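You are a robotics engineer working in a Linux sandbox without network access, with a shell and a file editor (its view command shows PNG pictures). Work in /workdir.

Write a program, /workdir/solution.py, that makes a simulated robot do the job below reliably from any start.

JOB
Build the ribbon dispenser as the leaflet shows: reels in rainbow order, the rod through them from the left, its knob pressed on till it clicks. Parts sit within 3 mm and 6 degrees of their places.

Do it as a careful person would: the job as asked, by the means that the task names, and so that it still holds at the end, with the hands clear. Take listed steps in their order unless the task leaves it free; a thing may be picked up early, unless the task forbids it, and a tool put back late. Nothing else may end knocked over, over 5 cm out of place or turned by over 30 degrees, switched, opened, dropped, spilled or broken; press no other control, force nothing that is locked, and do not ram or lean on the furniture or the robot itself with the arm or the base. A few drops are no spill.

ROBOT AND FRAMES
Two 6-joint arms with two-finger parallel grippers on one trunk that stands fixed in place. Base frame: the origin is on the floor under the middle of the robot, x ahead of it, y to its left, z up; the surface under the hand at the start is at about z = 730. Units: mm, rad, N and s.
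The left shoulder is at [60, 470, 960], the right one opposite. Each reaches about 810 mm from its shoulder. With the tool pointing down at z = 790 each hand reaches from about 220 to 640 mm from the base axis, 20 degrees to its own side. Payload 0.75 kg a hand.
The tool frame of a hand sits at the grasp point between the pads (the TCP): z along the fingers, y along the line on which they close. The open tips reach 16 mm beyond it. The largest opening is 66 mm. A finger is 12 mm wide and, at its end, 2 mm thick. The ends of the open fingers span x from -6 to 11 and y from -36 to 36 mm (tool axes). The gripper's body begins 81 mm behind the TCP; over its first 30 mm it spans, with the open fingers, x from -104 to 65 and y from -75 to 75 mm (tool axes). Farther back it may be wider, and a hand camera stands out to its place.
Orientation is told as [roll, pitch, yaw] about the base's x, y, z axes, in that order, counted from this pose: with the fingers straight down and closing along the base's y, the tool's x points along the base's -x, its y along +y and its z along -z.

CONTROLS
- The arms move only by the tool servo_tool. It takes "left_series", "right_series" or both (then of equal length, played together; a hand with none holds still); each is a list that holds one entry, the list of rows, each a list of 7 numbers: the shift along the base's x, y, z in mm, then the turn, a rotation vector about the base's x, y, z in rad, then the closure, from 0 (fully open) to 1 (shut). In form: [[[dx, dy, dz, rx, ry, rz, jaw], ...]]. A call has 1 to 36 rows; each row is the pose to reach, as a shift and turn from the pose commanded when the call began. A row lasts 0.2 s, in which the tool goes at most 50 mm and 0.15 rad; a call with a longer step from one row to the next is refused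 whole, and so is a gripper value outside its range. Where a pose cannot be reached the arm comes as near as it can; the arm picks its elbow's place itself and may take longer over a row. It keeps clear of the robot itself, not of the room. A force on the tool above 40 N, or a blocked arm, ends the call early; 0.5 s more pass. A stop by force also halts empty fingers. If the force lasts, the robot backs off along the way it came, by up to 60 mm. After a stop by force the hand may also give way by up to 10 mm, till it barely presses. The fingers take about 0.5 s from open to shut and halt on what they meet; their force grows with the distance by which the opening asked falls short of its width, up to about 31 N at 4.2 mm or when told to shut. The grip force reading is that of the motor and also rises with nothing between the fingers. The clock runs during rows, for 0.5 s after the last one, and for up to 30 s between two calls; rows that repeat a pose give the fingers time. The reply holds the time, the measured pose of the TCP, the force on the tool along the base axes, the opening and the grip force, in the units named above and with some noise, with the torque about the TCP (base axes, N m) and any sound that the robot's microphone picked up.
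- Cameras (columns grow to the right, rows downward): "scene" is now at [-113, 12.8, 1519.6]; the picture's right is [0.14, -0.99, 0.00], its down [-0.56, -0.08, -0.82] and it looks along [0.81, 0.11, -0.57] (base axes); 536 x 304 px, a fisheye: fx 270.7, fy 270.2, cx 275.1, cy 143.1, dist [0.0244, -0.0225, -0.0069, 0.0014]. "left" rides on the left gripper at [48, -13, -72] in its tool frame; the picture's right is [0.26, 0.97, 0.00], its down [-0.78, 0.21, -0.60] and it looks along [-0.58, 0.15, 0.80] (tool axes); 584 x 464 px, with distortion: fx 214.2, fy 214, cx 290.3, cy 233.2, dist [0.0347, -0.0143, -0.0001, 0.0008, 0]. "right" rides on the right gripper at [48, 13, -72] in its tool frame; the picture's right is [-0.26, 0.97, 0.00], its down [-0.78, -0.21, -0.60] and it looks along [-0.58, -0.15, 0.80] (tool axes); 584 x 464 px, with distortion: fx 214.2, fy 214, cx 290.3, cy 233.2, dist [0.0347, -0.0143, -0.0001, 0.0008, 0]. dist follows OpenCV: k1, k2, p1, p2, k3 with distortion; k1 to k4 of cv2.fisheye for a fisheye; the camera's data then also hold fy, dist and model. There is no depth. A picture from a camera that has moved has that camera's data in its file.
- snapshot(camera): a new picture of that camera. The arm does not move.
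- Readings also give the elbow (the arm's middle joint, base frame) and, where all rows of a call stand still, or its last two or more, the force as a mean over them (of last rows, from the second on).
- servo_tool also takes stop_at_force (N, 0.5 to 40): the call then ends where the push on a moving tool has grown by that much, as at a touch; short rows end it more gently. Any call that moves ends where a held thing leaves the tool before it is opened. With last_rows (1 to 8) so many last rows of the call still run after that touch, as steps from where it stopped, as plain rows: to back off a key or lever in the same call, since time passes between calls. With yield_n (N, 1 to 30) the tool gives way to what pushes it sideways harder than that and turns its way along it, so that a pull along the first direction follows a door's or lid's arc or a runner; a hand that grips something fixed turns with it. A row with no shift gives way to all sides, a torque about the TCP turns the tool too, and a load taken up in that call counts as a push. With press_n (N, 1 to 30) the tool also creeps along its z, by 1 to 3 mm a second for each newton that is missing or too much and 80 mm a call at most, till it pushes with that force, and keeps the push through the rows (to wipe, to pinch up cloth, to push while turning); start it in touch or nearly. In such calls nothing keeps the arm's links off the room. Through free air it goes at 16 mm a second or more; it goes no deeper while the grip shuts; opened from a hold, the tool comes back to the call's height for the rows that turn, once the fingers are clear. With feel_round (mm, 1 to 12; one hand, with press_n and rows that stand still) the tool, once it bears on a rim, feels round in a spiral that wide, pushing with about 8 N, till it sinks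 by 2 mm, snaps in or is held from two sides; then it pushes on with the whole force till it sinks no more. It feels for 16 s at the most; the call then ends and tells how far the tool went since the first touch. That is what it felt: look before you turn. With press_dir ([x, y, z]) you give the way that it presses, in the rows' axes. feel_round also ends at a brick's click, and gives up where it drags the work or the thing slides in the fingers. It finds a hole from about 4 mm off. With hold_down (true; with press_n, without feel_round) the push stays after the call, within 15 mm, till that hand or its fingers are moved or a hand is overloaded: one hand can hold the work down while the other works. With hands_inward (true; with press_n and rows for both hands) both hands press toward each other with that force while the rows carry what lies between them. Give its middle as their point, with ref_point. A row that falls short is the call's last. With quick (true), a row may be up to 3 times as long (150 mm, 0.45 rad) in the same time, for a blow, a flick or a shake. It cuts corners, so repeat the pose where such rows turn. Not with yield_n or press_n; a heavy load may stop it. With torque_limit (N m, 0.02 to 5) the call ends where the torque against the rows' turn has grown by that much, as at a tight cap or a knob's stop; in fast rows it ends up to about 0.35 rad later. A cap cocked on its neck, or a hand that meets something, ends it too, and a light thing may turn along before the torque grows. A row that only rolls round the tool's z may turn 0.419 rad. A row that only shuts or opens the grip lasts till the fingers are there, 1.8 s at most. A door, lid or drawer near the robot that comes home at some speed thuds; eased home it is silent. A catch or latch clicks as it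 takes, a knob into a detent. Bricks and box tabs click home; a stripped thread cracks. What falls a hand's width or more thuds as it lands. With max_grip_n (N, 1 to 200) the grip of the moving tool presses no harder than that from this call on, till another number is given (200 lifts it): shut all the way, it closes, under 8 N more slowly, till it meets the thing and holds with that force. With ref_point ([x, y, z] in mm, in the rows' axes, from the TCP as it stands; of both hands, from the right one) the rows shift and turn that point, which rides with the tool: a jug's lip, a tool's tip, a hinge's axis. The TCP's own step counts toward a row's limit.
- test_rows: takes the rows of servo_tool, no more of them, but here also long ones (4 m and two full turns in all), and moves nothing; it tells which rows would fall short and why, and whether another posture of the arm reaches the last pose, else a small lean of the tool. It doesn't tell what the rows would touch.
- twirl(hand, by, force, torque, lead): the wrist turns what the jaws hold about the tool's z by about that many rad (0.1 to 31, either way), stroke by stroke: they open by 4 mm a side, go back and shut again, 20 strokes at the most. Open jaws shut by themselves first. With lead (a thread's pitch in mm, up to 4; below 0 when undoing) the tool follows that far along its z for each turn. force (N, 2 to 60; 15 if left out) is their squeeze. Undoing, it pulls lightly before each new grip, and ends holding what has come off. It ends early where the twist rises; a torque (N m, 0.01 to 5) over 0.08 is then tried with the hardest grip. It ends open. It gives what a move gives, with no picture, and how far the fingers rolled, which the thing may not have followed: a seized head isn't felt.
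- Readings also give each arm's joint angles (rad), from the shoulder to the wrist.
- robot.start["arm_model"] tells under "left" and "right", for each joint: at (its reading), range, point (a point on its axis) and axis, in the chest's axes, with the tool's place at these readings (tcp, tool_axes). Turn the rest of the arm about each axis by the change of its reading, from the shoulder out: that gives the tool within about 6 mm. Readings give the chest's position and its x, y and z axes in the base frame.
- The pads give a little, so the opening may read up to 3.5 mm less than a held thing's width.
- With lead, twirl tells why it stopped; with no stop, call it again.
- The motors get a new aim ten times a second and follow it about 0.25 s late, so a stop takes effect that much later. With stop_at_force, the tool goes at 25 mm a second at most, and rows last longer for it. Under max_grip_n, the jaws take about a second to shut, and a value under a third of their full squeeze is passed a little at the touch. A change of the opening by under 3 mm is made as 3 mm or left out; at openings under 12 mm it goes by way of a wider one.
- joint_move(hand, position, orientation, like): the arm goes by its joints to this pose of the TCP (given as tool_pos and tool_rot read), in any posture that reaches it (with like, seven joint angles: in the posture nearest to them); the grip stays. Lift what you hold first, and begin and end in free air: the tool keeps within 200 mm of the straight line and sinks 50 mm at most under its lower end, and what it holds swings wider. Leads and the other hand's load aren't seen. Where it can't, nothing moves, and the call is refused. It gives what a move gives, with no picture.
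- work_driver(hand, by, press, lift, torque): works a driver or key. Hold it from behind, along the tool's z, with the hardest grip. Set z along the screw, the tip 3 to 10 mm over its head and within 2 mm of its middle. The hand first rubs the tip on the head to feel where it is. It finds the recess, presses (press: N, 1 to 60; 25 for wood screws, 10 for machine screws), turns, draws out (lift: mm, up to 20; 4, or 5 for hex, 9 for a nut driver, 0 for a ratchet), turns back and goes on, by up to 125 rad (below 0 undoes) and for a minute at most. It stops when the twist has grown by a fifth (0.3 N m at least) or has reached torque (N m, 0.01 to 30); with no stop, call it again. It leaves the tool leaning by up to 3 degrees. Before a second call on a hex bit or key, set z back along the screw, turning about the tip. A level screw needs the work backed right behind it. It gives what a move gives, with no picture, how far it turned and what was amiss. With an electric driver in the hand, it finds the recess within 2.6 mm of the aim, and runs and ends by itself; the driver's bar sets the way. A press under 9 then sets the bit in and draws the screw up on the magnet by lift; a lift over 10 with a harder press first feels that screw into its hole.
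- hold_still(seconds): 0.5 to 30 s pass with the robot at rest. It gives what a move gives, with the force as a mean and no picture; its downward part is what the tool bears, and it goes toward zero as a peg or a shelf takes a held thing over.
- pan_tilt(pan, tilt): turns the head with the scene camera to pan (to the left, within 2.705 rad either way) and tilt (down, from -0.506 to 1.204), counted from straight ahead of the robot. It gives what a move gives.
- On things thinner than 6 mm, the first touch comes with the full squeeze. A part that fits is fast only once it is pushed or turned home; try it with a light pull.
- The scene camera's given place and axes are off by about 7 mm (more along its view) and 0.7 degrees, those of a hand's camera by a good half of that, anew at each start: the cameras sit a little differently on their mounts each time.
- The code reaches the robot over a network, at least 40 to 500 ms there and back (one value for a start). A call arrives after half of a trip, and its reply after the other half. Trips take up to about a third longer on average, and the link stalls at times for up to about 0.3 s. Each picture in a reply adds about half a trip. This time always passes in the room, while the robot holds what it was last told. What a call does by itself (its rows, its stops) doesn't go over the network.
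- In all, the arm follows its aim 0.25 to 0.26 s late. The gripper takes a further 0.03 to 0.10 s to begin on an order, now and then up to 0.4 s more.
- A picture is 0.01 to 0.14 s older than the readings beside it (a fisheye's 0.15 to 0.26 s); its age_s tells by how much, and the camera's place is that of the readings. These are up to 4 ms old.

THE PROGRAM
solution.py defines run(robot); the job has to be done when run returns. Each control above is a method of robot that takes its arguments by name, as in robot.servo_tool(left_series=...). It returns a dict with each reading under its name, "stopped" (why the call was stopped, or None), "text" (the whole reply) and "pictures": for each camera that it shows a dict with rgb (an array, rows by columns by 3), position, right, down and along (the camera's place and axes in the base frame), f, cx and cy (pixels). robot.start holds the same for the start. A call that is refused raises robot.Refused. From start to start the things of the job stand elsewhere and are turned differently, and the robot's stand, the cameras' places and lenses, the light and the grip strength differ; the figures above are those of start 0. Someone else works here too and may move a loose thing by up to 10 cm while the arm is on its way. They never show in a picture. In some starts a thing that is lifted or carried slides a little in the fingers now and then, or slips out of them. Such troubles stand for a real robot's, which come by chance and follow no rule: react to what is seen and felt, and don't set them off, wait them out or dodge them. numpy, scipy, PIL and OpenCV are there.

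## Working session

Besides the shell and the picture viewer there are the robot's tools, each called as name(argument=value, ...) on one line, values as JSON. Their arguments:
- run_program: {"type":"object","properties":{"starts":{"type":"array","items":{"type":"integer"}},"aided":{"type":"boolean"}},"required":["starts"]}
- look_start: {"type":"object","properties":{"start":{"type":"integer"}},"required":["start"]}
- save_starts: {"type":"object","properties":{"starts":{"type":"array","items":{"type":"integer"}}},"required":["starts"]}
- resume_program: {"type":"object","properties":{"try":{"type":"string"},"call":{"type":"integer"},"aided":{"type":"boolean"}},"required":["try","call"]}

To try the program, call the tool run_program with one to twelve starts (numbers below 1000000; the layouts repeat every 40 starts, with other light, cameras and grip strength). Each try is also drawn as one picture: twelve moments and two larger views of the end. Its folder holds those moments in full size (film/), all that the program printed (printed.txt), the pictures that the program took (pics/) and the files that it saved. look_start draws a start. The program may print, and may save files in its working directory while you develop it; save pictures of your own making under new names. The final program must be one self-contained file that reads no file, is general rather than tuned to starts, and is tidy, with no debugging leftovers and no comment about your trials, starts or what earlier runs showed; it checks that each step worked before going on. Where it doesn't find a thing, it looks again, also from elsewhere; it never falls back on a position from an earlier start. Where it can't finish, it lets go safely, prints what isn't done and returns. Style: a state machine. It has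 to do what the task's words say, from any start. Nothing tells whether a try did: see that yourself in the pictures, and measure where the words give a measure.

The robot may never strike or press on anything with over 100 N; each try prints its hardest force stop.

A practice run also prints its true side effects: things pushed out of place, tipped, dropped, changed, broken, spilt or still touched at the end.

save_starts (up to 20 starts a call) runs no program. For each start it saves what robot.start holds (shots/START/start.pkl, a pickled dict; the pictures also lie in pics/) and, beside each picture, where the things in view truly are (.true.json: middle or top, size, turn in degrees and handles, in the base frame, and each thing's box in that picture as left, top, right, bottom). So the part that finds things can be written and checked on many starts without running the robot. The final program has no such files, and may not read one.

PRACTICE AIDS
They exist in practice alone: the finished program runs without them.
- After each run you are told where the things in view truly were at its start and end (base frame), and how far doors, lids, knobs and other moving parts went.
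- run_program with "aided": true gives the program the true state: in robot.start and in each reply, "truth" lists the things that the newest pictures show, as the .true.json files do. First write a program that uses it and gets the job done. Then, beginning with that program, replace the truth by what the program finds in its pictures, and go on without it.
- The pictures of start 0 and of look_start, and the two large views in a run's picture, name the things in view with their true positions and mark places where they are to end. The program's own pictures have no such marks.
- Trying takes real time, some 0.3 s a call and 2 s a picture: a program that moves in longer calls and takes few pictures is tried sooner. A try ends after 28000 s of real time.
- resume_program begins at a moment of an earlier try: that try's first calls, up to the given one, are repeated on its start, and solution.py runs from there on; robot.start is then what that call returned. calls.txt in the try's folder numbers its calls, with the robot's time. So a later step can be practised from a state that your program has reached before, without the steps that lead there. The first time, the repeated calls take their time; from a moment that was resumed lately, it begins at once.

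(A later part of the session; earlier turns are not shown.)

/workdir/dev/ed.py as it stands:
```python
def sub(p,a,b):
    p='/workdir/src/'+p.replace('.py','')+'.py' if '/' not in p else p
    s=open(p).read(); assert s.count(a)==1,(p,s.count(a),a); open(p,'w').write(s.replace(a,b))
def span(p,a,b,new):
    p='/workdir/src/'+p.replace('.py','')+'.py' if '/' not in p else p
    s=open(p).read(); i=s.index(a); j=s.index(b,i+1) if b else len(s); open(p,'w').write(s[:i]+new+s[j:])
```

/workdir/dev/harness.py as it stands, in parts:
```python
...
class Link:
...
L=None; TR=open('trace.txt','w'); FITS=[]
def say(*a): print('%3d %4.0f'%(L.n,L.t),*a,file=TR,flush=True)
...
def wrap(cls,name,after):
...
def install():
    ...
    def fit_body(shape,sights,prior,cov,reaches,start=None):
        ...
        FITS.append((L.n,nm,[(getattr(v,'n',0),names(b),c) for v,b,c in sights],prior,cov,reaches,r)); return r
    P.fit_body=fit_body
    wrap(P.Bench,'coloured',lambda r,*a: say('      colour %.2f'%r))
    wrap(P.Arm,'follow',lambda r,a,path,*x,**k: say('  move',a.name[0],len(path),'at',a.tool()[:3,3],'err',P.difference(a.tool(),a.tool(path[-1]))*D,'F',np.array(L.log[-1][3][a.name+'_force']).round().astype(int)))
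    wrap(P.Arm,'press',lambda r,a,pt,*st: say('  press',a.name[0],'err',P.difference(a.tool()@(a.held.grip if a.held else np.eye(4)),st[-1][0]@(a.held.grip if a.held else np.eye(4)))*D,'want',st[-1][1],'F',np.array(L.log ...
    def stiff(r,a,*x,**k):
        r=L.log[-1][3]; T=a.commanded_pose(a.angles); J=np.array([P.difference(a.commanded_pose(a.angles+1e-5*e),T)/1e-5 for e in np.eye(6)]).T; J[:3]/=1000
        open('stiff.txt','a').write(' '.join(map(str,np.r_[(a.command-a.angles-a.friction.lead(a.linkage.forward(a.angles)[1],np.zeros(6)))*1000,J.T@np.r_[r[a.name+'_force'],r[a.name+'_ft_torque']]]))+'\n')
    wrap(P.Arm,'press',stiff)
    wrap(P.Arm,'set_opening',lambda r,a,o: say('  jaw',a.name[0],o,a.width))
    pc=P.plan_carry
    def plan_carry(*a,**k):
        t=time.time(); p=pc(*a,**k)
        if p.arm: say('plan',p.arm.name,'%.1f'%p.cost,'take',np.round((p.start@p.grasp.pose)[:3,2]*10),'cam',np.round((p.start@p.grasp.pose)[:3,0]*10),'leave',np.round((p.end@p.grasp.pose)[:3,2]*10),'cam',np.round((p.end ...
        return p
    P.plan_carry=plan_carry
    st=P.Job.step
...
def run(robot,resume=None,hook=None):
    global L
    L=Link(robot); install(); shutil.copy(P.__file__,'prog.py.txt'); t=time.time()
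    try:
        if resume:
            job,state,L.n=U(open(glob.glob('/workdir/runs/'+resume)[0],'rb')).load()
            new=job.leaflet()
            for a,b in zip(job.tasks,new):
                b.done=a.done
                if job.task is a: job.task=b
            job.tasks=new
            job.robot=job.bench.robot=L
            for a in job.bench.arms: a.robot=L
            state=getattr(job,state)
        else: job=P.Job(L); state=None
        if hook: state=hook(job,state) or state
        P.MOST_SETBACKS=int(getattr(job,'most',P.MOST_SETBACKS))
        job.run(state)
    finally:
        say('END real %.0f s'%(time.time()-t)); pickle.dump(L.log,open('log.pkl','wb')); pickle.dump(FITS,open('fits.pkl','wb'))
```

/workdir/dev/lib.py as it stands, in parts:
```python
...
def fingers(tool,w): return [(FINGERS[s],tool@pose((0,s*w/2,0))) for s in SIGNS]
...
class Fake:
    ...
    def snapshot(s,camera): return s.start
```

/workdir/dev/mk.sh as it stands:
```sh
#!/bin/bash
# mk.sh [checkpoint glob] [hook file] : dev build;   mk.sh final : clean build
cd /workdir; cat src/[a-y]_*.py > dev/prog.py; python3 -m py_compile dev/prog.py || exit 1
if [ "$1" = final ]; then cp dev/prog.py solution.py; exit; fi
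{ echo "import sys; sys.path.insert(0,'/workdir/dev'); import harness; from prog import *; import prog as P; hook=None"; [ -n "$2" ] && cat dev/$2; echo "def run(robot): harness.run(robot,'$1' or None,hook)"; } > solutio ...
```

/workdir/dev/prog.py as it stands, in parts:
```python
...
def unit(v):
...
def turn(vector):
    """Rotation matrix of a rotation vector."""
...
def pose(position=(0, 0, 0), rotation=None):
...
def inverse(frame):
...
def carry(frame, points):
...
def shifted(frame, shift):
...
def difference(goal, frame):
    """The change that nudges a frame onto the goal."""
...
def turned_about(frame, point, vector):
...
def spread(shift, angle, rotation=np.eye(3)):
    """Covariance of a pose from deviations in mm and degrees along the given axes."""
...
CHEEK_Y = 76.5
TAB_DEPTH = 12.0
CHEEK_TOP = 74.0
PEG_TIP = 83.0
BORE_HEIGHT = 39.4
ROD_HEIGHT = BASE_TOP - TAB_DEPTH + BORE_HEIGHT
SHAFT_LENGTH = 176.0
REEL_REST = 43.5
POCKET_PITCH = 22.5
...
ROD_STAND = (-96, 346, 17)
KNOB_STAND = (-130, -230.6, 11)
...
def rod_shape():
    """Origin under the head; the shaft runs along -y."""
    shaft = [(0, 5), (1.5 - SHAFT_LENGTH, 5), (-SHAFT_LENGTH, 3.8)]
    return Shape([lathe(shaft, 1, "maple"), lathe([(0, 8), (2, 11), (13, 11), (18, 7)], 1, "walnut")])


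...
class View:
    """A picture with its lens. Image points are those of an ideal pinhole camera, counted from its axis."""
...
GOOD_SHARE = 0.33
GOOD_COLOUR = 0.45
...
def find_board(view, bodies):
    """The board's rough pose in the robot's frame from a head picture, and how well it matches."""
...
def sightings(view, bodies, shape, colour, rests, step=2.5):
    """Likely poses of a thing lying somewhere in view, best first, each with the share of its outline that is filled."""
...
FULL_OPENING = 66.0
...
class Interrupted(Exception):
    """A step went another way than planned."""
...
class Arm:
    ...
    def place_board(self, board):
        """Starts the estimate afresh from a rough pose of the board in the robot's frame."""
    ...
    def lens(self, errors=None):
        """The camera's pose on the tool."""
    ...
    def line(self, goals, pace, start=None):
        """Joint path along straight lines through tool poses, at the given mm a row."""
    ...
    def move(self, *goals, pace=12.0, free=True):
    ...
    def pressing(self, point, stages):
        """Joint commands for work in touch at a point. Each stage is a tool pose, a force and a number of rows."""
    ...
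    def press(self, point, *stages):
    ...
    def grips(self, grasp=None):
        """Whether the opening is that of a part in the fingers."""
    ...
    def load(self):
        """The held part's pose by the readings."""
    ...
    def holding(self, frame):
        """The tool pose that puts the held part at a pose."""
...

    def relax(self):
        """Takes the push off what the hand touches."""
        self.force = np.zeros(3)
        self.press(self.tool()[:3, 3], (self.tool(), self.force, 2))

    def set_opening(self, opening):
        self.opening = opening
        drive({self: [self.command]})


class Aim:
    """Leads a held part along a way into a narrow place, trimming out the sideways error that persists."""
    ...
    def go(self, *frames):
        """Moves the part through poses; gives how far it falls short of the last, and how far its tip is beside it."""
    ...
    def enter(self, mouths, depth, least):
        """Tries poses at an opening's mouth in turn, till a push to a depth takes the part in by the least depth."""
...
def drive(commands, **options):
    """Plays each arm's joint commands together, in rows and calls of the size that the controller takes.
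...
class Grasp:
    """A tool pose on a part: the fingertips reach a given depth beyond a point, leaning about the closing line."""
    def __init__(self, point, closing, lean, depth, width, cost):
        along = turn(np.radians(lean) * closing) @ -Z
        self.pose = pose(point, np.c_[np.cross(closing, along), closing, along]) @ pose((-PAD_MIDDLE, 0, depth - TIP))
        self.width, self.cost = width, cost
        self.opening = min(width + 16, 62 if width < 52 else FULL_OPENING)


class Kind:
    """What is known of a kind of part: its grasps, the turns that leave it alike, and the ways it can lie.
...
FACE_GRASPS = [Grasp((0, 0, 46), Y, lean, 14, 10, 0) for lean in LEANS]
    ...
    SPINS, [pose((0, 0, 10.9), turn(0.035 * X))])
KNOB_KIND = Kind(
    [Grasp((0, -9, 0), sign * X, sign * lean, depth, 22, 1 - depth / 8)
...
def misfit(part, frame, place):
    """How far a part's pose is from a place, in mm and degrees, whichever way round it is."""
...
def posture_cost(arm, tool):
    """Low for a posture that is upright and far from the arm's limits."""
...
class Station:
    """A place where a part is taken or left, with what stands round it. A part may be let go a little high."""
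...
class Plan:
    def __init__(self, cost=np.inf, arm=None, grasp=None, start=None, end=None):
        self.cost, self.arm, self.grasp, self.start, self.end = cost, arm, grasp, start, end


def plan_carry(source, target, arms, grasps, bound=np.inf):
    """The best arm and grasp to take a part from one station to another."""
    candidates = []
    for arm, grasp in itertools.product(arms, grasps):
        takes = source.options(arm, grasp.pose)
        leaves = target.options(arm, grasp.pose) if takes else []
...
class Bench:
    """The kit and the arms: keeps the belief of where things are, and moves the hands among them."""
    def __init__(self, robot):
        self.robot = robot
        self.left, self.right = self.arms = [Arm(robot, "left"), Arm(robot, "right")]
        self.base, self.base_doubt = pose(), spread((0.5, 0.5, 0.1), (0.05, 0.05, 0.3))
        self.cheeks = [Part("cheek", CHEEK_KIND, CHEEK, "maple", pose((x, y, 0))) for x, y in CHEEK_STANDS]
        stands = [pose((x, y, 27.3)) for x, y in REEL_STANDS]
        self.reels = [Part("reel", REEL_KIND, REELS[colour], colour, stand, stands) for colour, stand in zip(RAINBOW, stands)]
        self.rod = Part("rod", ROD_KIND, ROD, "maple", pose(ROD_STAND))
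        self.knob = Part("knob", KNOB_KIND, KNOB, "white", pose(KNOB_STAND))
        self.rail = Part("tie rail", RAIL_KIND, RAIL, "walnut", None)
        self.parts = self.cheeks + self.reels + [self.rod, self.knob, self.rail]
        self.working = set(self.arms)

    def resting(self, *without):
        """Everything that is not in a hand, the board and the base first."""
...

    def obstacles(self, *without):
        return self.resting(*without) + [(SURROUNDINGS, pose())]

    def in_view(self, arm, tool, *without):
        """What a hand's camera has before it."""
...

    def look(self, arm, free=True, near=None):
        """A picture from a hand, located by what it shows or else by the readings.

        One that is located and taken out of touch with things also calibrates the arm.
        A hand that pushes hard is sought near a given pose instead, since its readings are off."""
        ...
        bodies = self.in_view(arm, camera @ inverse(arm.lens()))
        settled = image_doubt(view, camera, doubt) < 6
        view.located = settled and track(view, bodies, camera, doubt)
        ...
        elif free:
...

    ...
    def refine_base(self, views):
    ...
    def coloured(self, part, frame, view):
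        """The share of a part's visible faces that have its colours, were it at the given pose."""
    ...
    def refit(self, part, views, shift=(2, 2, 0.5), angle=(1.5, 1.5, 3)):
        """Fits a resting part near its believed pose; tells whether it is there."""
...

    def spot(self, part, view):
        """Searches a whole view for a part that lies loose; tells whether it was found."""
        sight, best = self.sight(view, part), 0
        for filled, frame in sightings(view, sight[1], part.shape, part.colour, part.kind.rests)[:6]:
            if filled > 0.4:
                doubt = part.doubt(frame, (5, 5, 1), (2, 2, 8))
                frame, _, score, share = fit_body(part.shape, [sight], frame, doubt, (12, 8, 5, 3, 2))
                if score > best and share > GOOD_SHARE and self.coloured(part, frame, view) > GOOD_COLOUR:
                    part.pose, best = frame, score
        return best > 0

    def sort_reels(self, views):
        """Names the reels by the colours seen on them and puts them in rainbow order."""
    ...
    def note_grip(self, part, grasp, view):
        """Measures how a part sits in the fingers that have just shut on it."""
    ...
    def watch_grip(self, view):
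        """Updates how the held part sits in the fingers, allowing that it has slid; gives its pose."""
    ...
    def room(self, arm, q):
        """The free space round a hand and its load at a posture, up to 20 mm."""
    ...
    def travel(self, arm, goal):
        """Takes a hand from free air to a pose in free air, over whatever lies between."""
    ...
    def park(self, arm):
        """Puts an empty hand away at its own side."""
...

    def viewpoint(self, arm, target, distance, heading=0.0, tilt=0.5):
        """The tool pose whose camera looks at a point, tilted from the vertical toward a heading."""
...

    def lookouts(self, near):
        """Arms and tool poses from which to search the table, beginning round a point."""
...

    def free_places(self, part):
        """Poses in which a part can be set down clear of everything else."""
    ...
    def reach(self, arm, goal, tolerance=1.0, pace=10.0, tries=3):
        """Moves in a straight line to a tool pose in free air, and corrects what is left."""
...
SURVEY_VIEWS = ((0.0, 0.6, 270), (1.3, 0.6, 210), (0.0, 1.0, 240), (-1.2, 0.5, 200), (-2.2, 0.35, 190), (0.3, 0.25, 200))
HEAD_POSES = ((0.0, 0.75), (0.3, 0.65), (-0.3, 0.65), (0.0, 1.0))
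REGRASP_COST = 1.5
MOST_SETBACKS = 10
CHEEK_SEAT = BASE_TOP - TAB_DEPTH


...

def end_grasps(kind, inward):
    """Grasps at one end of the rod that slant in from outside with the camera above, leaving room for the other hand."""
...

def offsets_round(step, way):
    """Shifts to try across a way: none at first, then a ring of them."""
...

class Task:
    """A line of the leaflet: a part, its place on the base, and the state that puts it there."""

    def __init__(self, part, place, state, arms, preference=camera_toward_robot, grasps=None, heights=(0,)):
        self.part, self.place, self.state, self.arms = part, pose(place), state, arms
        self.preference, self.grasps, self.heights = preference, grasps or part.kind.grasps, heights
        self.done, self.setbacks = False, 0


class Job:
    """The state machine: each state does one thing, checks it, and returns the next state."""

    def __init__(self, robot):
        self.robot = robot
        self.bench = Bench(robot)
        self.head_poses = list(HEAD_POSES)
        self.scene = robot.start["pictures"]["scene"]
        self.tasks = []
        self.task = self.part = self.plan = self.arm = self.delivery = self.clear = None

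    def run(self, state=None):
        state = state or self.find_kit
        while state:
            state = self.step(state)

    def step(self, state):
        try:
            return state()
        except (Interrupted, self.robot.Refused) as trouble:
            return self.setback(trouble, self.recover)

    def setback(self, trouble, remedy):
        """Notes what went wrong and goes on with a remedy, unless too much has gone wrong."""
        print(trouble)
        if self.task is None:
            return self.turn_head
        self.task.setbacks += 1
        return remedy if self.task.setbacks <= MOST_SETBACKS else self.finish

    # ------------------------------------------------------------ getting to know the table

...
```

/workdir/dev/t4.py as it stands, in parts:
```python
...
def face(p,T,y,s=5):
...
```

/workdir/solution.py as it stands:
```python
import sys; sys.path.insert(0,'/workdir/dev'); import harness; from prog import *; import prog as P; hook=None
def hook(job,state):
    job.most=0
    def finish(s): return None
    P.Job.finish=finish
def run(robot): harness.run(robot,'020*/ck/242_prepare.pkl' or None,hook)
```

View /workdir/v/a.png

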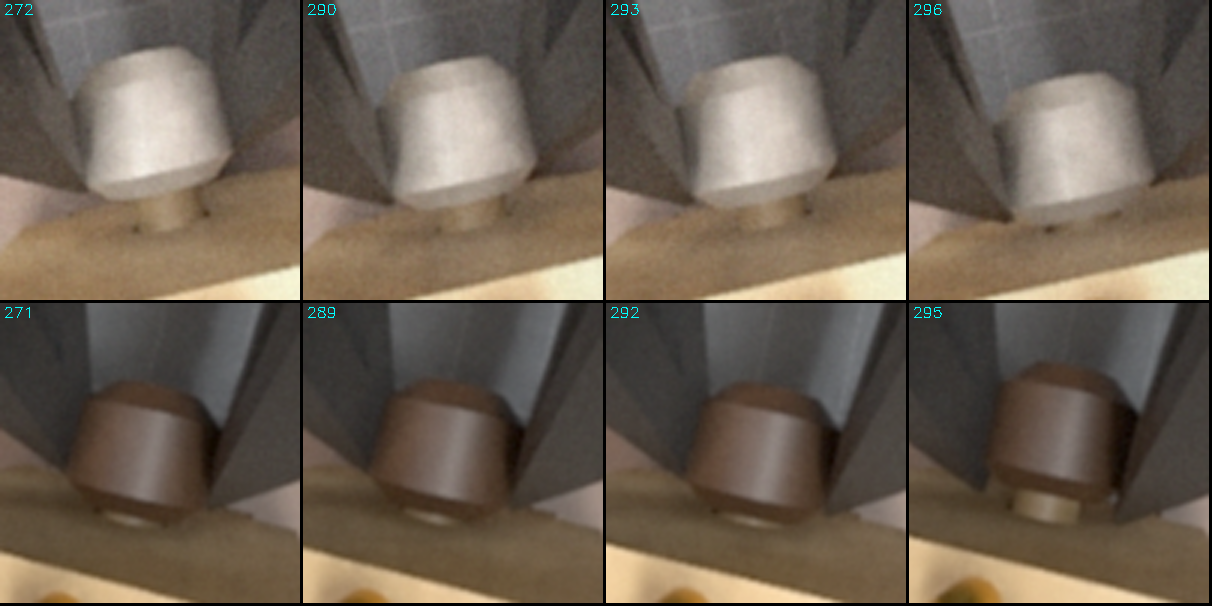

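```bash
cd /workdir/dev; export OMP_NUM_THREADS=1 OPENBLAS_NUM_THREADS=1; cat > /tmp/e1.py <<'E'
from ed import *
sub('b_model','SHAFT_LENGTH = 176.0\n','SHAFT_LENGTH, HEAD_LENGTH, KNOB_DEPTH = 176.0, 18.0, 9.8\nROD_END = (SHAFT_LENGTH - KNOB_DEPTH) / 2\n')
sub('b_model','[(0, 8), (2, 11), (13, 11), (18, 7)]','[(0, 8), (2.5, 11), (13, 11), (HEAD_LENGTH, 7)]')
sub('f_parts','''        self.opening = min(width + 16, 62 if width < 52 else FULL_OPENING)
''','''        self.opening = min(width + 16, 62 if width < 52 else FULL_OPENING) if width else 0
''')
sub('f_parts','''KNOB_KIND = Kind(''','''BACKING_POSES = [Grasp(HEAD_LENGTH * Y + 5.2 * turn(np.radians(lean) * X) @ Y, sign * X, sign * lean, 0, 0, 0)
                 for sign in SIGNS for lean in (-40, -50)]
KNOB_KIND = Kind(''')
span('g_bench','    def look(self, arm, free=True, near=None):','        settled =','''    def look(self, arm, free=True):
        """A picture from a hand, located by what it shows or else by the readings.

        One that is located and taken out of touch with things also calibrates the arm."""
        view, camera, doubt = arm.snapshot()
        bodies = self.in_view(arm, camera @ inverse(arm.lens()))
        doubt = doubt if free else doubt + spread(0.7, 0.3)
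''')
span('e_arm','    def relax(self):','    def set_opening','')
sub('g_bench','''    def viewpoint(''','''    def unload(self):
        """Takes the push off what the hands touch, both together."""
        drive({arm: arm.pressing(arm.tool()[:3, 3], [(arm.tool(), np.zeros(3), 4)]) for arm in self.working})

    def viewpoint(''')
sub('g_bench','''    def obstacles(self''','''    def on_axis(self, part, frame):
        """Whether a pose has the rod at or in the bores, or the knob at or on the rod."""
        x, y, z = carry(inverse(self.base) @ frame, -SHAFT_LENGTH * Y * (part is self.rod))
        return part in (self.rod, self.knob) and np.hypot(x, z - ROD_HEIGHT) < 8 and abs(y) < ROD_END + 14

    def obstacles(self''')
sub('g_bench','"maple", pose(ROD_STAND))','"maple", pose(ROD_STAND), [pose(ROD_STAND)])')
sub('g_bench','"white", pose(KNOB_STAND))','"white", pose(KNOB_STAND), [pose(KNOB_STAND)])')
span('h_job','def end_grasps','def offsets_round','''def from_the_end(grasps, inward):
    """The grasps that slant in along the rod with the camera above, which leaves room for the other hand."""
    return [grasp for grasp in grasps if inward * grasp.pose[1, 2] > 0.45 and inward * grasp.pose[1, 0] > 0.45]


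''')
span('h_job','class Task:',None,'''class Task:
    """A line of the leaflet: a part, its place on the base, and the state that puts it there."""

    def __init__(self, part, place, state, arms, preference=camera_toward_robot, grasps=None, heights=(0,)):
        self.part, self.place, self.state, self.arms = part, pose(place), state, arms
        self.preference, self.grasps, self.heights = preference, grasps or part.kind.grasps, heights
        self.done, self.setbacks = False, 0


class Job:
    """The state machine: each state does one thing, checks it, and returns the next state."""

    def __init__(self, robot):
        self.robot = robot
        self.bench = Bench(robot)
        self.head_poses = list(HEAD_POSES)
        self.scene = robot.start["pictures"]["scene"]
        self.tasks, self.inspected = [], False
        self.task = self.part = self.plan = self.arm = self.delivery = self.clear = self.view = None

    def run(self, state=None):
        state = state or self.find_kit
        while state:
            state = self.step(state)

    def step(self, state):
        try:
            return state()
        except (Interrupted, self.robot.Refused) as trouble:
            print(trouble)
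            if state == self.finish:
                return self.report
            if self.task is None:
                return self.turn_head
            self.task.setbacks += 1
            return self.recover if self.task.setbacks <= 2 * MOST_SETBACKS else self.finish

    # ------------------------------------------------------------ getting to know the table

    def find_kit(self):
        board, match = find_board(View(self.scene), self.bench.resting())
        if match < 0.45:
            return self.turn_head
        for arm in self.bench.arms:
            arm.place_board(board)
        return self.survey

    def turn_head(self):
        if not self.head_poses:
            print("the kit is not to be made out")
            return self.finish
        pan, tilt = self.head_poses.pop(0)
        self.robot.pan_tilt(pan=pan, tilt=tilt)
        self.robot.hold_still(seconds=0.5)
        self.scene = self.robot.snapshot(camera="scene")["pictures"]["scene"]
        return self.find_kit

    def survey(self):
        """Calibrates each arm with views of the kit, in which it also tells the reels apart and looks for the rail."""
        bench, views = self.bench, []
        for arm in (bench.right, bench.left):
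            target = np.clip(carry(arm.root, (400, -arm.side * 290, 0)), (-70, -220, 0), (30, 260, 0))
            seen = []
            for heading, tilt, distance in SURVEY_VIEWS:
                bench.travel(arm, bench.viewpoint(arm, target, distance, -arm.side * heading, tilt))
                seen += [view for view in [bench.look(arm)] if view.located]
            if len(seen) < 3:
                raise Interrupted(f"the {arm.name} camera does not make out the kit")
            views += seen
        bench.refine_base(views)
        bench.sort_reels(views)
        any(bench.spot(bench.rail, view) for view in views)
        self.tasks = self.leaflet()
        return self.choose

    def leaflet(self):
        bench = self.bench
        cheeks = [Task(cheek, (0, side * CHEEK_Y, CHEEK_SEAT), self.seat_cheek, bench.arms, grasps=FACE_GRASPS)
                  for cheek, side in zip(bench.cheeks, SIGNS)]
        reels = [Task(reel, (0, (2.5 - i) * POCKET_PITCH, REEL_REST), self.lay_reel, bench.arms, heights=(0, 2, 4, 6, 8))
                 for i, reel in enumerate(bench.reels)]
        return cheeks + reels + [
            Task(bench.rod, (0, ROD_END, ROD_HEIGHT), self.thread_rod, [bench.left], camera_at_left),
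            Task(bench.knob, (0, -ROD_END, ROD_HEIGHT), self.offer_knob, [bench.right], None,
                 from_the_end(KNOB_KIND.grasps, 1)),
            Task(bench.rail, (0, 0, CHEEK_SEAT + CHEEK_TOP + 5), self.fit_rail, bench.arms)]

    def choose(self):
        """Picks the leaflet's next line. The work so far is inspected before the rod and the rail, and at the end."""
        task = next((task for task in self.tasks if not task.done), None)
        if not self.inspected and (task is None or task.part in (self.bench.rod, self.bench.rail)):
            return self.inspect
        if task is None or task.setbacks > MOST_SETBACKS:
            return self.finish
        self.task, self.part = task, task.part
        return self.find if self.part.pose is None else self.prepare

    def inspect(self):
        """Measures the parts that were placed. One that is off is done again, unless the rod runs through it."""
        bench = self.bench
        views = []
        for arm, tool in bench.over_the_base():
            arm.opening = FULL_OPENING
            bench.travel(arm, tool)
            views.append(bench.look(arm))
        bench.refine_base(views)
        threaded = bench.rod.pose is not None and bench.on_axis(bench.rod, bench.rod.pose)
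        for task in self.tasks:
            if task.done and not self.in_place(task, views) and (task.part is bench.rail or not threaded):
                task.done = False
                task.setbacks += 1
        self.inspected = True
        return self.choose

    def in_place(self, task, views):
        bench, part = self.bench, task.part
        if not bench.refit(part, views, (1.5, 1.5, 1.5), (2, 2, 2)):
            print(f"the {part.name} is not seen where it was left")
            return False
        shift, angle = misfit(part, part.pose, bench.base @ task.place)
        if shift > 2.5 or angle > 5:
            print(f"the {part.name} is {shift:.1f} mm and {angle:.1f} degrees off its place")
        return shift <= 2.5 and angle <= 5

    # ------------------------------------------------------------ fetching a part

    def find(self):
        """Looks for the part from one place after another."""
        bench, part = self.bench, self.part
        near = np.array([-100.0, 0, 0]) if part.pose is None else carry(part.pose, part.shape.corners).mean(0)
        likely = [frame for frame in [part.pose, bench.base @ self.task.place, *part.stands] if frame is not None]
        part.pose = None
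        for arm, tool in bench.lookouts(near):
            arm.opening = FULL_OPENING
            bench.travel(arm, tool)
            if bench.spot(part, bench.look(arm), likely):
                return self.prepare
        print(f"the {part.name} is nowhere to be seen")
        return self.finish

    def stations(self):
        """The part's place in the dispenser, and the free spots where it can be set down."""
        bench, task, part = self.bench, self.task, self.part
        obstacles = bench.obstacles(part)
        return (Station(part, bench.base @ task.place, obstacles, task.preference, task.heights),
                [Station(part, place, obstacles, task.preference) for place in bench.free_places(part)])

    def prepare(self):
        """Plans to carry the part to its place, or to a free spot first where it has to be taken anew."""
        bench, task, part = self.bench, self.task, self.part
        target, rests = self.stations()
        source = Station(part, part.pose, target.obstacles, task.preference)
        self.plan, self.delivery = plan_carry(source, target, task.arms, task.grasps), task.state
        bound = self.plan.cost - REGRASP_COST
        for rest in rests if bound > 1 and not bench.on_axis(part, part.pose) else []:
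            second = plan_carry(rest, target, task.arms, task.grasps, bound)
            first = plan_carry(source, rest, bench.arms, part.kind.grasps, bound - second.cost)
            if first.arm is not None:
                self.plan, self.delivery, bound = first, self.set_down, first.cost + second.cost - 0.3
        if self.plan.arm is None:
            raise Interrupted(f"no grasp is found for the {part.name}")
        self.arm, self.inspected = self.plan.arm, False
        return self.take

    def take(self):
        """Shuts a hand on the part, after seeing it from above and again between the fingers."""
        bench, arm, part, grasp = self.bench, self.arm, self.part, self.plan.grasp
        part.pose, arm.opening = self.plan.start, grasp.opening
        bench.travel(arm, part.pose @ grasp.pose @ pose(-50 * Z))
        if not bench.refit(part, [bench.look(arm)]):
            raise Interrupted(f"the {part.name} is not where it was")
        bench.reach(arm, part.pose @ grasp.pose, 1.5)
        if not bench.refit(part, [bench.look(arm)], (1, 1, 0.3)):
            raise Interrupted(f"the {part.name} is not between the fingers")
        arm.set_opening(0)
        if not arm.grips(grasp):
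            raise Interrupted(f"the fingers missed the {part.name}")
        bench.note_grip(part, grasp, bench.look(arm, free=False))
        if bench.on_axis(part, part.pose):
            return self.push_rod if part is bench.rod else self.back_rod
        self.clear = shifted(arm.load(), 35 * Z)
        arm.move(arm.holding(self.clear), pace=8, free=False)
        return self.review_grip

    def review_grip(self):
        """Keeps to the plan if the part sits in the fingers as it was meant to; else finds where it can still go."""
        bench, arm, part = self.bench, self.arm, self.part
        bench.watch_grip(bench.look(arm))
        giving_up = self.task.setbacks > MOST_SETBACKS
        if giving_up or self.plan.upset_by(part.grip):
            target, rests = self.stations()
            choices = [(self.task.state, target)] * (self.delivery != self.set_down and not giving_up)
            grip = inverse(part.grip)
            for self.delivery, station in choices + [(self.set_down, rest) for rest in rests]:
                end = station.best(station.options(arm, grip), grip, part.grasp)[1]
                if end is not None:
                    self.plan.end, self.plan.grip = end, part.grip
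                    break
            else:
                self.plan.end, self.plan.grip = bench.lowered(part, arm.load()), part.grip
        return self.delivery

    def approach(self, offset):
        """Carries the part to an offset from its end pose and looks again at it and the base; gives that pose."""
        bench, arm, base = self.bench, self.arm, self.bench.base
        self.clear = shifted(self.plan.end, offset)
        bench.travel(arm, arm.holding(self.clear))
        self.view = bench.look(arm)
        if self.delivery != self.set_down:
            bench.refine_base([self.view])
            self.plan.end = bench.base @ inverse(base) @ self.plan.end
        bench.watch_grip(self.view)
        if self.plan.upset_by(self.part.grip):
            raise Interrupted(f"the {self.part.name} has slid in the fingers")
        return self.plan.end

    def release(self):
        bench, arm, part = self.bench, self.arm, self.part
        bench.unload()
        part.pose, part.grip, arm.held = self.plan.end, None, None
        arm.set_opening(part.grasp.opening)
        arm.move(arm.tool() @ pose(-50 * Z), pace=8, free=False)
        return self.check

    def check(self):
        """Sees whether the part has stayed where it was left."""
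        bench, task, part = self.bench, self.task, self.part
        views = [bench.look(self.arm)]
        if self.delivery == self.set_down:
            if not bench.refit(part, views, (1.5, 1.5, 1.5), (2, 2, 2)):
                raise Interrupted(f"the {part.name} is not where it was set down")
            return self.choose
        part.pose = pose((bench.base @ task.place)[:3, 3], part.pose[:3, :3])
        task.done = self.in_place(task, views)
        if not task.done:
            raise Interrupted(f"the {part.name} has to be done again")
        return self.choose

    # ------------------------------------------------------------ putting each kind of part in its place

    def set_down(self):
        arm, end = self.arm, self.approach(25 * Z)
        self.bench.reach(arm, arm.holding(shifted(end, 4 * Z)), 1.5)
        self.bench.watch_grip(self.bench.look(arm))
        arm.press(end[:3, 3], (arm.holding(end), -Z, 4))
        return self.release

    def seat_cheek(self):
        """Dips a corner of the tab into the slot, slides it against two walls, and rights the cheek going down."""
        bench, arm, end = self.bench, self.arm, self.approach(30 * Z)
        sides = np.array([1, np.sign(end[1, 3]), 1])
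        top = shifted(end, TAB_DEPTH * Z)
        corner = top[:3, 3] - sides * (18, 5, 0)

        def stage(shift, inward, backward, force=(0, 0, 0), rows=0):
            leaning = turned_about(top, corner, np.radians([inward * sides[1], -backward, 0]))
            return arm.holding(shifted(leaning, sides * shift)), sides * force, rows

        arm.move(stage((3, 2, 5), 6, 6)[0], pace=5)
        bench.watch_grip(bench.look(arm))
        bench.reach(arm, stage((3, 2, 2.5), 6, 6)[0], 1.2, 4)
        arm.press(corner, stage((3, 2, -1), 6, 6, (0, 0, -1.5), 3), stage((3, -1, -1.5), 6, 6, (0, -3, -1.5), 5),
                  stage((3, 0, -3), 4, 6, (0, -1, -1), 3), stage((-1, 0, -3), 1, 6, (-1.5, 0, -1), 5),
                  stage((-1, 0, -6), 0, 3, (-1.5, 0, -2), 3), stage((0, 0, -TAB_DEPTH), 0, 0, (0, 0, -3), 5))
        if bench.watch_grip(bench.look(arm, free=False))[2, 3] > end[2, 3] + 2.5:
            raise Interrupted("the cheek has not gone into its slot")
        return self.release

    def lay_reel(self):
        bench, arm, end = self.bench, self.arm, self.approach(32 * Z)
        bench.reach(arm, arm.holding(pose(np.r_[end[:2, 3], REEL_REST + 16.5], end[:3, :3])), 1.0, 6)
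        arm.move(arm.holding(end), pace=4, free=False)
        if bench.watch_grip(bench.look(arm, free=False))[2, 3] > max(end[2, 3], REEL_REST + 5) + 3:
            raise Interrupted(f"the {self.part.name} has not gone into its pocket")
        return self.release

    def threaded(self, depth, beside=0.0):
        """The rod through the left bore, aimed at or beside the right one, its tip so far past the left cheek's face."""
        far, near = (carry(cheek.pose, BORE_HEIGHT * Z) for cheek in self.bench.cheeks)
        axis, axes = unit(near - far - beside), self.plan.end[:3, :3]
        return pose(near + (SHAFT_LENGTH + 5 - depth) * axis, turn(np.cross(axes[:, 1], axis)) @ axes)

    def depth(self):
        return self.threaded(0)[1, 3] - self.arm.load()[1, 3]

    def thread_rod(self):
        self.approach((SHAFT_LENGTH + 13) * Y)
        return self.push_rod

    def push_rod(self):
        """Finds the left bore with the tip, pushes the rod through the reels, and finds the right bore."""
        aim = Aim(self.arm, -Y, -SHAFT_LENGTH * Y)
        home = SHAFT_LENGTH + CHEEK_Y + 5.6 - ROD_END
        if self.depth() < 6:
            aim.enter([shifted(self.threaded(0), shift) for shift in offsets_round(2.0, Y)], 10, 5.5)
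        for depth in np.linspace(25, 2 * CHEEK_Y - 15, 8):
            if depth > self.depth() and aim.go(self.threaded(depth))[0] > 8:
                raise Interrupted("the rod has met a reel")
        if self.depth() < 2 * CHEEK_Y + 6:
            aim.enter([self.threaded(2 * CHEEK_Y, shift) for shift in offsets_round(2.2, Y)], 10, 5.5)
        for _ in range(3):
            more = home - self.depth()
            if abs(more) > 0.7:
                aim.go(self.threaded(home + np.clip(more / 4, -2, 2)))
        return self.release

    def offer_knob(self):
        """Brings the knob to the rod's end and measures where that is."""
        bench = self.bench
        self.approach((0, -30, 28))
        if not bench.refit(bench.rod, [self.view], (0.7, 1.5, 0.4), (0.2, 0.2, 0.3)):
            print("the rod's end is not seen well")
        return self.back_rod

    def back_rod(self):
        """Sets the left hand's shut fingertips behind the rod's head, where that is to end."""
        bench, arm, rod = self.bench, self.bench.left, self.bench.rod
        home = pose((bench.base @ pose((0, ROD_END, ROD_HEIGHT)))[:3, 3])
        station = Station(rod, home, bench.obstacles(rod))
        plan = plan_carry(station, station, [arm], from_the_end(BACKING_POSES, -1))
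        if plan.arm is None:
            raise Interrupted("the rod's head cannot be reached")
        arm.opening = 0
        bench.travel(arm, shifted(plan.end @ plan.grasp.pose, 25 * Y))
        if not bench.refit(rod, [bench.look(arm)], (0.5, 2, 0.4), (0.2, 0.2, 0.3)):
            raise Interrupted("the rod's head is not where it was")
        bench.reach(arm, shifted(plan.end @ plan.grasp.pose, 5 * Y), 1.0, 6)
        bench.look(arm)
        bench.reach(arm, plan.end @ plan.grasp.pose, 0.8, 3)
        rod.pose = shifted(rod.pose, min(home[1, 3] - rod.pose[1, 3], 0) * Y)
        return self.set_knob

    def set_knob(self):
        bench, arm = self.bench, self.arm
        tip = pose(carry(bench.rod.pose, -SHAFT_LENGTH * Y), self.plan.end[:3, :3])
        self.clear = shifted(tip, -15 * Y)
        if not bench.on_axis(bench.knob, arm.load()):
            bench.reach(arm, arm.holding(self.clear), 1.5, 6)
            bench.watch_grip(bench.look(arm))
            Aim(arm, Y, np.zeros(3)).enter([shifted(tip, shift) for shift in offsets_round(1.8, Y)], 8, 5.5)
        return self.press_knob

    def press_knob(self):
        """Both hands push along the rod, harder and harder, till the knob clicks."""
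        bench = self.bench
        homes = {arm: arm.tool() for arm in bench.arms}
        for force in KNOB_FORCES:
            closed = (self.arm.tool() - homes[self.arm] - bench.left.tool() + homes[bench.left])[1, 3]
            if closed > 7.5:
                break
            goals = {bench.left: homes[bench.left], self.arm: shifted(homes[self.arm], closed * Y)}
            heard = drive({arm: arm.pressing(arm.tool()[:3, 3], [(goal, force * np.array([0, -arm.side, -0.08]), 4)])
                           for arm, goal in goals.items()})
            say('force', force, [difference(a.tool(), homes[a])[:3] for a in bench.arms])
            if "snap" in heard or "click" in heard:
                break
        bench.unload()
        return self.tug_knob

    def tug_knob(self):
        """Tries the knob with a light pull, which draws it off the rod if it is not fast, and centres the rod."""
        bench, arm = self.bench, self.arm
        if bench.left in bench.working:
            bench.left.move(shifted(bench.left.tool(), 20 * Y), pace=6, free=False)
            bench.park(bench.left)
        start = arm.tool()
        arm.press(arm.load()[:3, 3], (start, np.array([0, -3.0, 0]), 5))
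        say('tug', difference(arm.tool(), start)[:3])
        if arm.load()[1, 3] < self.plan.end[1, 3] - 7:
            arm.move(arm.holding(self.clear), pace=5, free=False)
            raise Interrupted("the knob is not fast on the rod")
        for _ in range(3):
            bench.unload()
            more = self.plan.end[1, 3] - arm.load()[1, 3]
            if abs(more) > 0.7:
                arm.move(shifted(start, (arm.tool()[1, 3] + more - start[1, 3]) * Y), pace=3, free=False)
        bench.rod.pose = shifted(bench.rod.pose, (arm.load()[1, 3] + 2 * ROD_END - bench.rod.pose[1, 3]) * Y)
        return self.release

    def fit_rail(self):
        """Lowers one end of the rail onto its peg, brings the other over the second peg, and levels it going down."""
        bench, arm = self.bench, self.arm
        end = self.approach(25 * Z)
        first, second = sorted((carry(cheek.pose, PEG_TIP * Z) for cheek in bench.cheeks),
                               key=lambda peg: -peg @ arm.tool()[:3, 0])
        way = unit((second - first) * [1, 1, 0])
        axes = turn(np.cross(end[:3, 1] * np.sign(end[:3, 1] @ way), way)) @ end[:3, :3]
        beside = offsets_round(1.0, Z)[self.task.setbacks % 10]

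        def over(peg, first_height, second_height):
            """The rail with one hole over a peg, and with the mouths of its holes at these heights over the pegs."""
            middle = peg + beside + np.sign((first + second - 2 * peg) @ way) * CHEEK_Y * way
            slope = (second_height - first_height) / (2 * CHEEK_Y) * np.cross(way, Z)
            return pose(middle + (5 + (first_height + second_height) / 2) * Z, turn(slope) @ axes)

        bench.reach(arm, arm.holding(over(first, 5, 13)), 1.0, 6)
        bench.watch_grip(bench.look(arm))
        aim = Aim(arm, -Z, np.zeros(3))
        for _ in range(3):
            if aim.go(over(first, 7, 15), over(first, 2.5, 10.5))[1] < 0.7:
                break
        aim.go(over(first, -4.5, 3.5))
        say('rail', difference(bench.watch_grip(bench.look(arm, free=False)), over(first, -4.5, 3.5)) * [1, 1, 1, 57, 57, 57])
        aim.go(over(second, -4.5, 3.5))
        aim.go(over(second, -5, -4.5))
        arm.press(end[:3, 3], (arm.holding(end), -3 * Z, 5))
        shift, angle = misfit(bench.rail, bench.watch_grip(bench.look(arm, free=False)), end)
        say('rail', shift, angle)
        if shift > 2.5 or angle > 2:
            raise Interrupted("the rail has not gone onto both pegs")
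        return self.release

    # ------------------------------------------------------------ trouble, and the end

    def recover(self):
        """Backs the empty hands out, and goes on according to whether the part is still held."""
        bench = self.bench
        for arm in bench.working:
            if arm.held is not None and not arm.grips():
                arm.held.pose, arm.held.grip, arm.held = arm.load(), None, None
        bench.unload()
        for arm in bench.working:
            if arm.held is None and bench.room(arm, arm.angles) < 20:
                if arm.opening > 0 or arm is self.arm:
                    arm.set_opening(max(arm.opening, min(arm.width + 14, FULL_OPENING)))
                arm.move(arm.tool() @ pose(-40 * Z), pace=8, free=False)
        if self.part.grip is not None:
            return self.withdraw
        return self.choose if self.task.done or self.task.setbacks > MOST_SETBACKS else self.find

    def withdraw(self):
        """Draws the held part back the way it went in."""
        bench, arm, part = self.bench, self.arm, self.part
        if bench.on_axis(part, arm.load()):
            if part is bench.knob:
                return self.tug_knob
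            aim = Aim(arm, Y, -SHAFT_LENGTH * Y)
            for depth in np.linspace(self.depth(), -16, int(self.depth() / 20) + 3)[1:]:
                aim.go(self.threaded(depth))
        else:
            arm.move(arm.holding(self.clear), pace=6, free=False)
        return self.review_grip

    def finish(self):
        """Lets go of what is still held and puts the hands away."""
        for arm in list(self.bench.working):
            if arm.held is not None:
                arm.held.grip, arm.held = None, None
                arm.set_opening(min(arm.width + 14, FULL_OPENING))
                arm.move(arm.tool() @ pose(-40 * Z), pace=8, free=False)
            self.bench.park(arm)
        return self.report

    def report(self):
        missing = [task.part.name for task in self.tasks if not task.done] if self.tasks else ["the whole dispenser"]
        print("not done: " + ", ".join(missing) if missing else "the dispenser is built")


def run(robot):
    Job(robot).run()
''')
sub('h_job','MOST_SETBACKS = 10\n','MOST_SETBACKS = 10\nKNOB_FORCES = (4, 8, 11, 13, 15, 17, 19, 21, 23, 25)\n')
sub('f_parts','''        self.cost, self.arm, self.grasp, self.start, self.end = cost, arm, grasp, start, end
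''','''        self.cost, self.arm, self.grasp, self.start, self.end = cost, arm, grasp, start, end
        self.grip = grasp and inverse(grasp.pose)

    def upset_by(self, grip):
        """Whether the part sits so differently in the fingers that the hand may have no room at the end."""
        change = difference(inverse(grip), inverse(self.grip))
        return np.linalg.norm(change[:3]) > 3.5 or np.linalg.norm(change[3:]) > 0.1
''')
sub('g_bench','''    def spot(self, part, view):
        """Searches a whole view for a part that lies loose; tells whether it was found."""
        sight, best = self.sight(view, part), 0
        for filled, frame in sightings(view, sight[1], part.shape, part.colour, part.kind.rests)[:6]:
            if filled > 0.4:
                doubt = part.doubt(frame, (5, 5, 1), (2, 2, 8))
                frame, _, score, share = fit_body(part.shape, [sight], frame, doubt, (12, 8, 5, 3, 2))
                if score > best and share > GOOD_SHARE and self.coloured(part, frame, view) > GOOD_COLOUR:
                    part.pose, best = frame, score
        return best > 0
''','''    def spot(self, part, view, likely=()):
        """Searches for a part near likely poses and all over a view; tells whether it was found."""
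        sight, best = self.sight(view, part), 0
        lying = sightings(view, sight[1], part.shape, part.colour, part.kind.rests)[:6]
        guesses = [(frame, (5, 5, 1), (2, 2, 8)) for filled, frame in lying if filled > 0.4]
        for frame, shift, angle in guesses + [(frame, 4, 5) for frame in likely]:
            frame, _, score, share = fit_body(part.shape, [sight], frame, part.doubt(frame, shift, angle), (12, 8, 5, 3, 2))
            if score > best and share > GOOD_SHARE and self.coloured(part, frame, view) > GOOD_COLOUR:
                part.pose, best = frame, score
        return best > 0
''')
sub('g_bench','''    def free_places(''','''    def over_the_base(self):
        """An arm and a tool pose from which to see each end of the dispenser."""
        for side in SIGNS:
            options = [(arm, self.viewpoint(arm, (0, side * 45, 55), 170, 0, tilt))
                       for tilt in (0.5, 0.7, 0.9) for arm in self.arms]
            yield min(options, key=lambda option: posture_cost(*option) + 0.5 * (option[0] not in self.working))

    def lowered(self, part, frame):
        """The part as it is turned, brought down onto a free spot of the mat."""
        spot = [place for place in self.free_places(part) + [frame] if not any(place is stand for stand in part.stands)][0]
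        frame = pose(spot[:3, 3], frame[:3, :3])
        return shifted(frame, -carry(frame, part.shape.corners)[:, 2].min() * Z)

    def free_places(''')
E
PYTHONPATH=. python3 /tmp/e1.py; python3 - <<'E'
from ed import *
sub('./harness.py',"""    def stiff(r,a,*x,**k):
        r=L.log[-1][3]; T=""","""    def stiff(r,a,*x,**k):
        r=L.log[-1][3]
        if not a.in_step: return
        T=""")
sub('./harness.py',"""    wrap(P.Arm,'press',stiff)""","""    wrap(P.Arm,'press',stiff); wrap(P.Arm,'follow',stiff)""")
sub('./harness.py',"""            job.tasks=new
""","""            job.tasks=new
            if not hasattr(job,'inspected'): job.inspected=True
""")
E
cat > k6.py <<'E'
def hook(job,state):
    job.most=0
    def recover(s): return None
    P.Job.recover=recover
E
./mk.sh '020*/ck/242_prepare.pkl' k6.py; python3 -c "
from lib import *
for g in from_the_end(BACKING_POSES,-1): print(carry(g.pose,[(7.8,0,16),(-2.2,0,16)]),g.pose[:3,2])"
```

```text
[[ 0.   18.   -0.  ]
 [ 0.   25.66 -6.43]] [ 0.   -0.64 -0.77]
[[ 0.   18.    0.  ]
 [ 0.   24.43 -7.66]] [ 0.   -0.77 -0.64]
```

resume_program(try="020_start0", call=242)

```text
start 0: the program ran to its end; ended at 690 s after 84 calls; force stops 0; side effects: none; picture: runs/024_start0/film.png
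truly, at the start (base frame, mm): end cheek middle [575.0, 260.0, 777.0], turned -90.0 degrees; end cheek middle [575.0, 180.0, 777.0], turned -90.0 degrees; red satin reel middle [575.0, -290.0, 763.0], turned 9.0 degrees; orange satin reel middle [475.0, -350.0, 763.0], turned 10.0 degrees; yellow satin reel middle [475.0, -230.0, 763.0], turned 15.0 degrees; green satin reel middle [575.0, -230.0, 763.0], turned 11.0 degrees; blue satin reel middle [475.0, -290.0, 763.0], turned 12.0 degrees; purple satin reel middle [575.0, -350.0, 763.0], turned 7.0 degrees; reel rod middle [404.0, 217.0, 753.0], turned 0.0 degrees; tie rail middle [396.0, -19.0, 741.0], turned 73.0 degrees; rod knob middle [371.0, -290.0, 747.0], turned 180.0 degrees; ribbon project board middle [470.0, -30.0, 741.0], turned -90.0 degrees; dispenser base middle [500.0, -50.0, 752.0], turned -90.0 degrees; folded yellow t-shirt middle [505.0, -554.0, 761.0], turned -89.0 degrees; folded yellow t-shirt middle [515.0, -550.0, 740.0], turned -91.0 degrees
truly, at the end (base frame, mm): end cheek middle [500.0, 25.0, 782.0], turned -90.0 degrees; end cheek middle [500.0, -128.0, 781.0], turned -90.0 degrees; red satin reel middle [500.0, 5.0, 779.0], turned 0.0 degrees; orange satin reel middle [500.0, -18.0, 779.0], turned -180.0 degrees; yellow satin reel middle [500.0, -40.0, 779.0], turned 0.0 degrees; green satin reel middle [500.0, -63.0, 779.0], turned 0.0 degrees; blue satin reel middle [500.0, -85.0, 779.0], turned 0.0 degrees; purple satin reel middle [500.0, -108.0, 779.0], turned 0.0 degrees; reel rod middle [500.0, -48.0, 778.0], turned 0.0 degrees; tie rail middle [502.0, -51.0, 824.0], turned 89.0 degrees; folded yellow t-shirt middle [505.0, -554.0, 761.0], turned -89.0 degrees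; folded yellow t-shirt middle [515.0, -550.0, 740.0], turned -91.0 degrees
the rail has not gone onto both pegs
not done: tie rail
```

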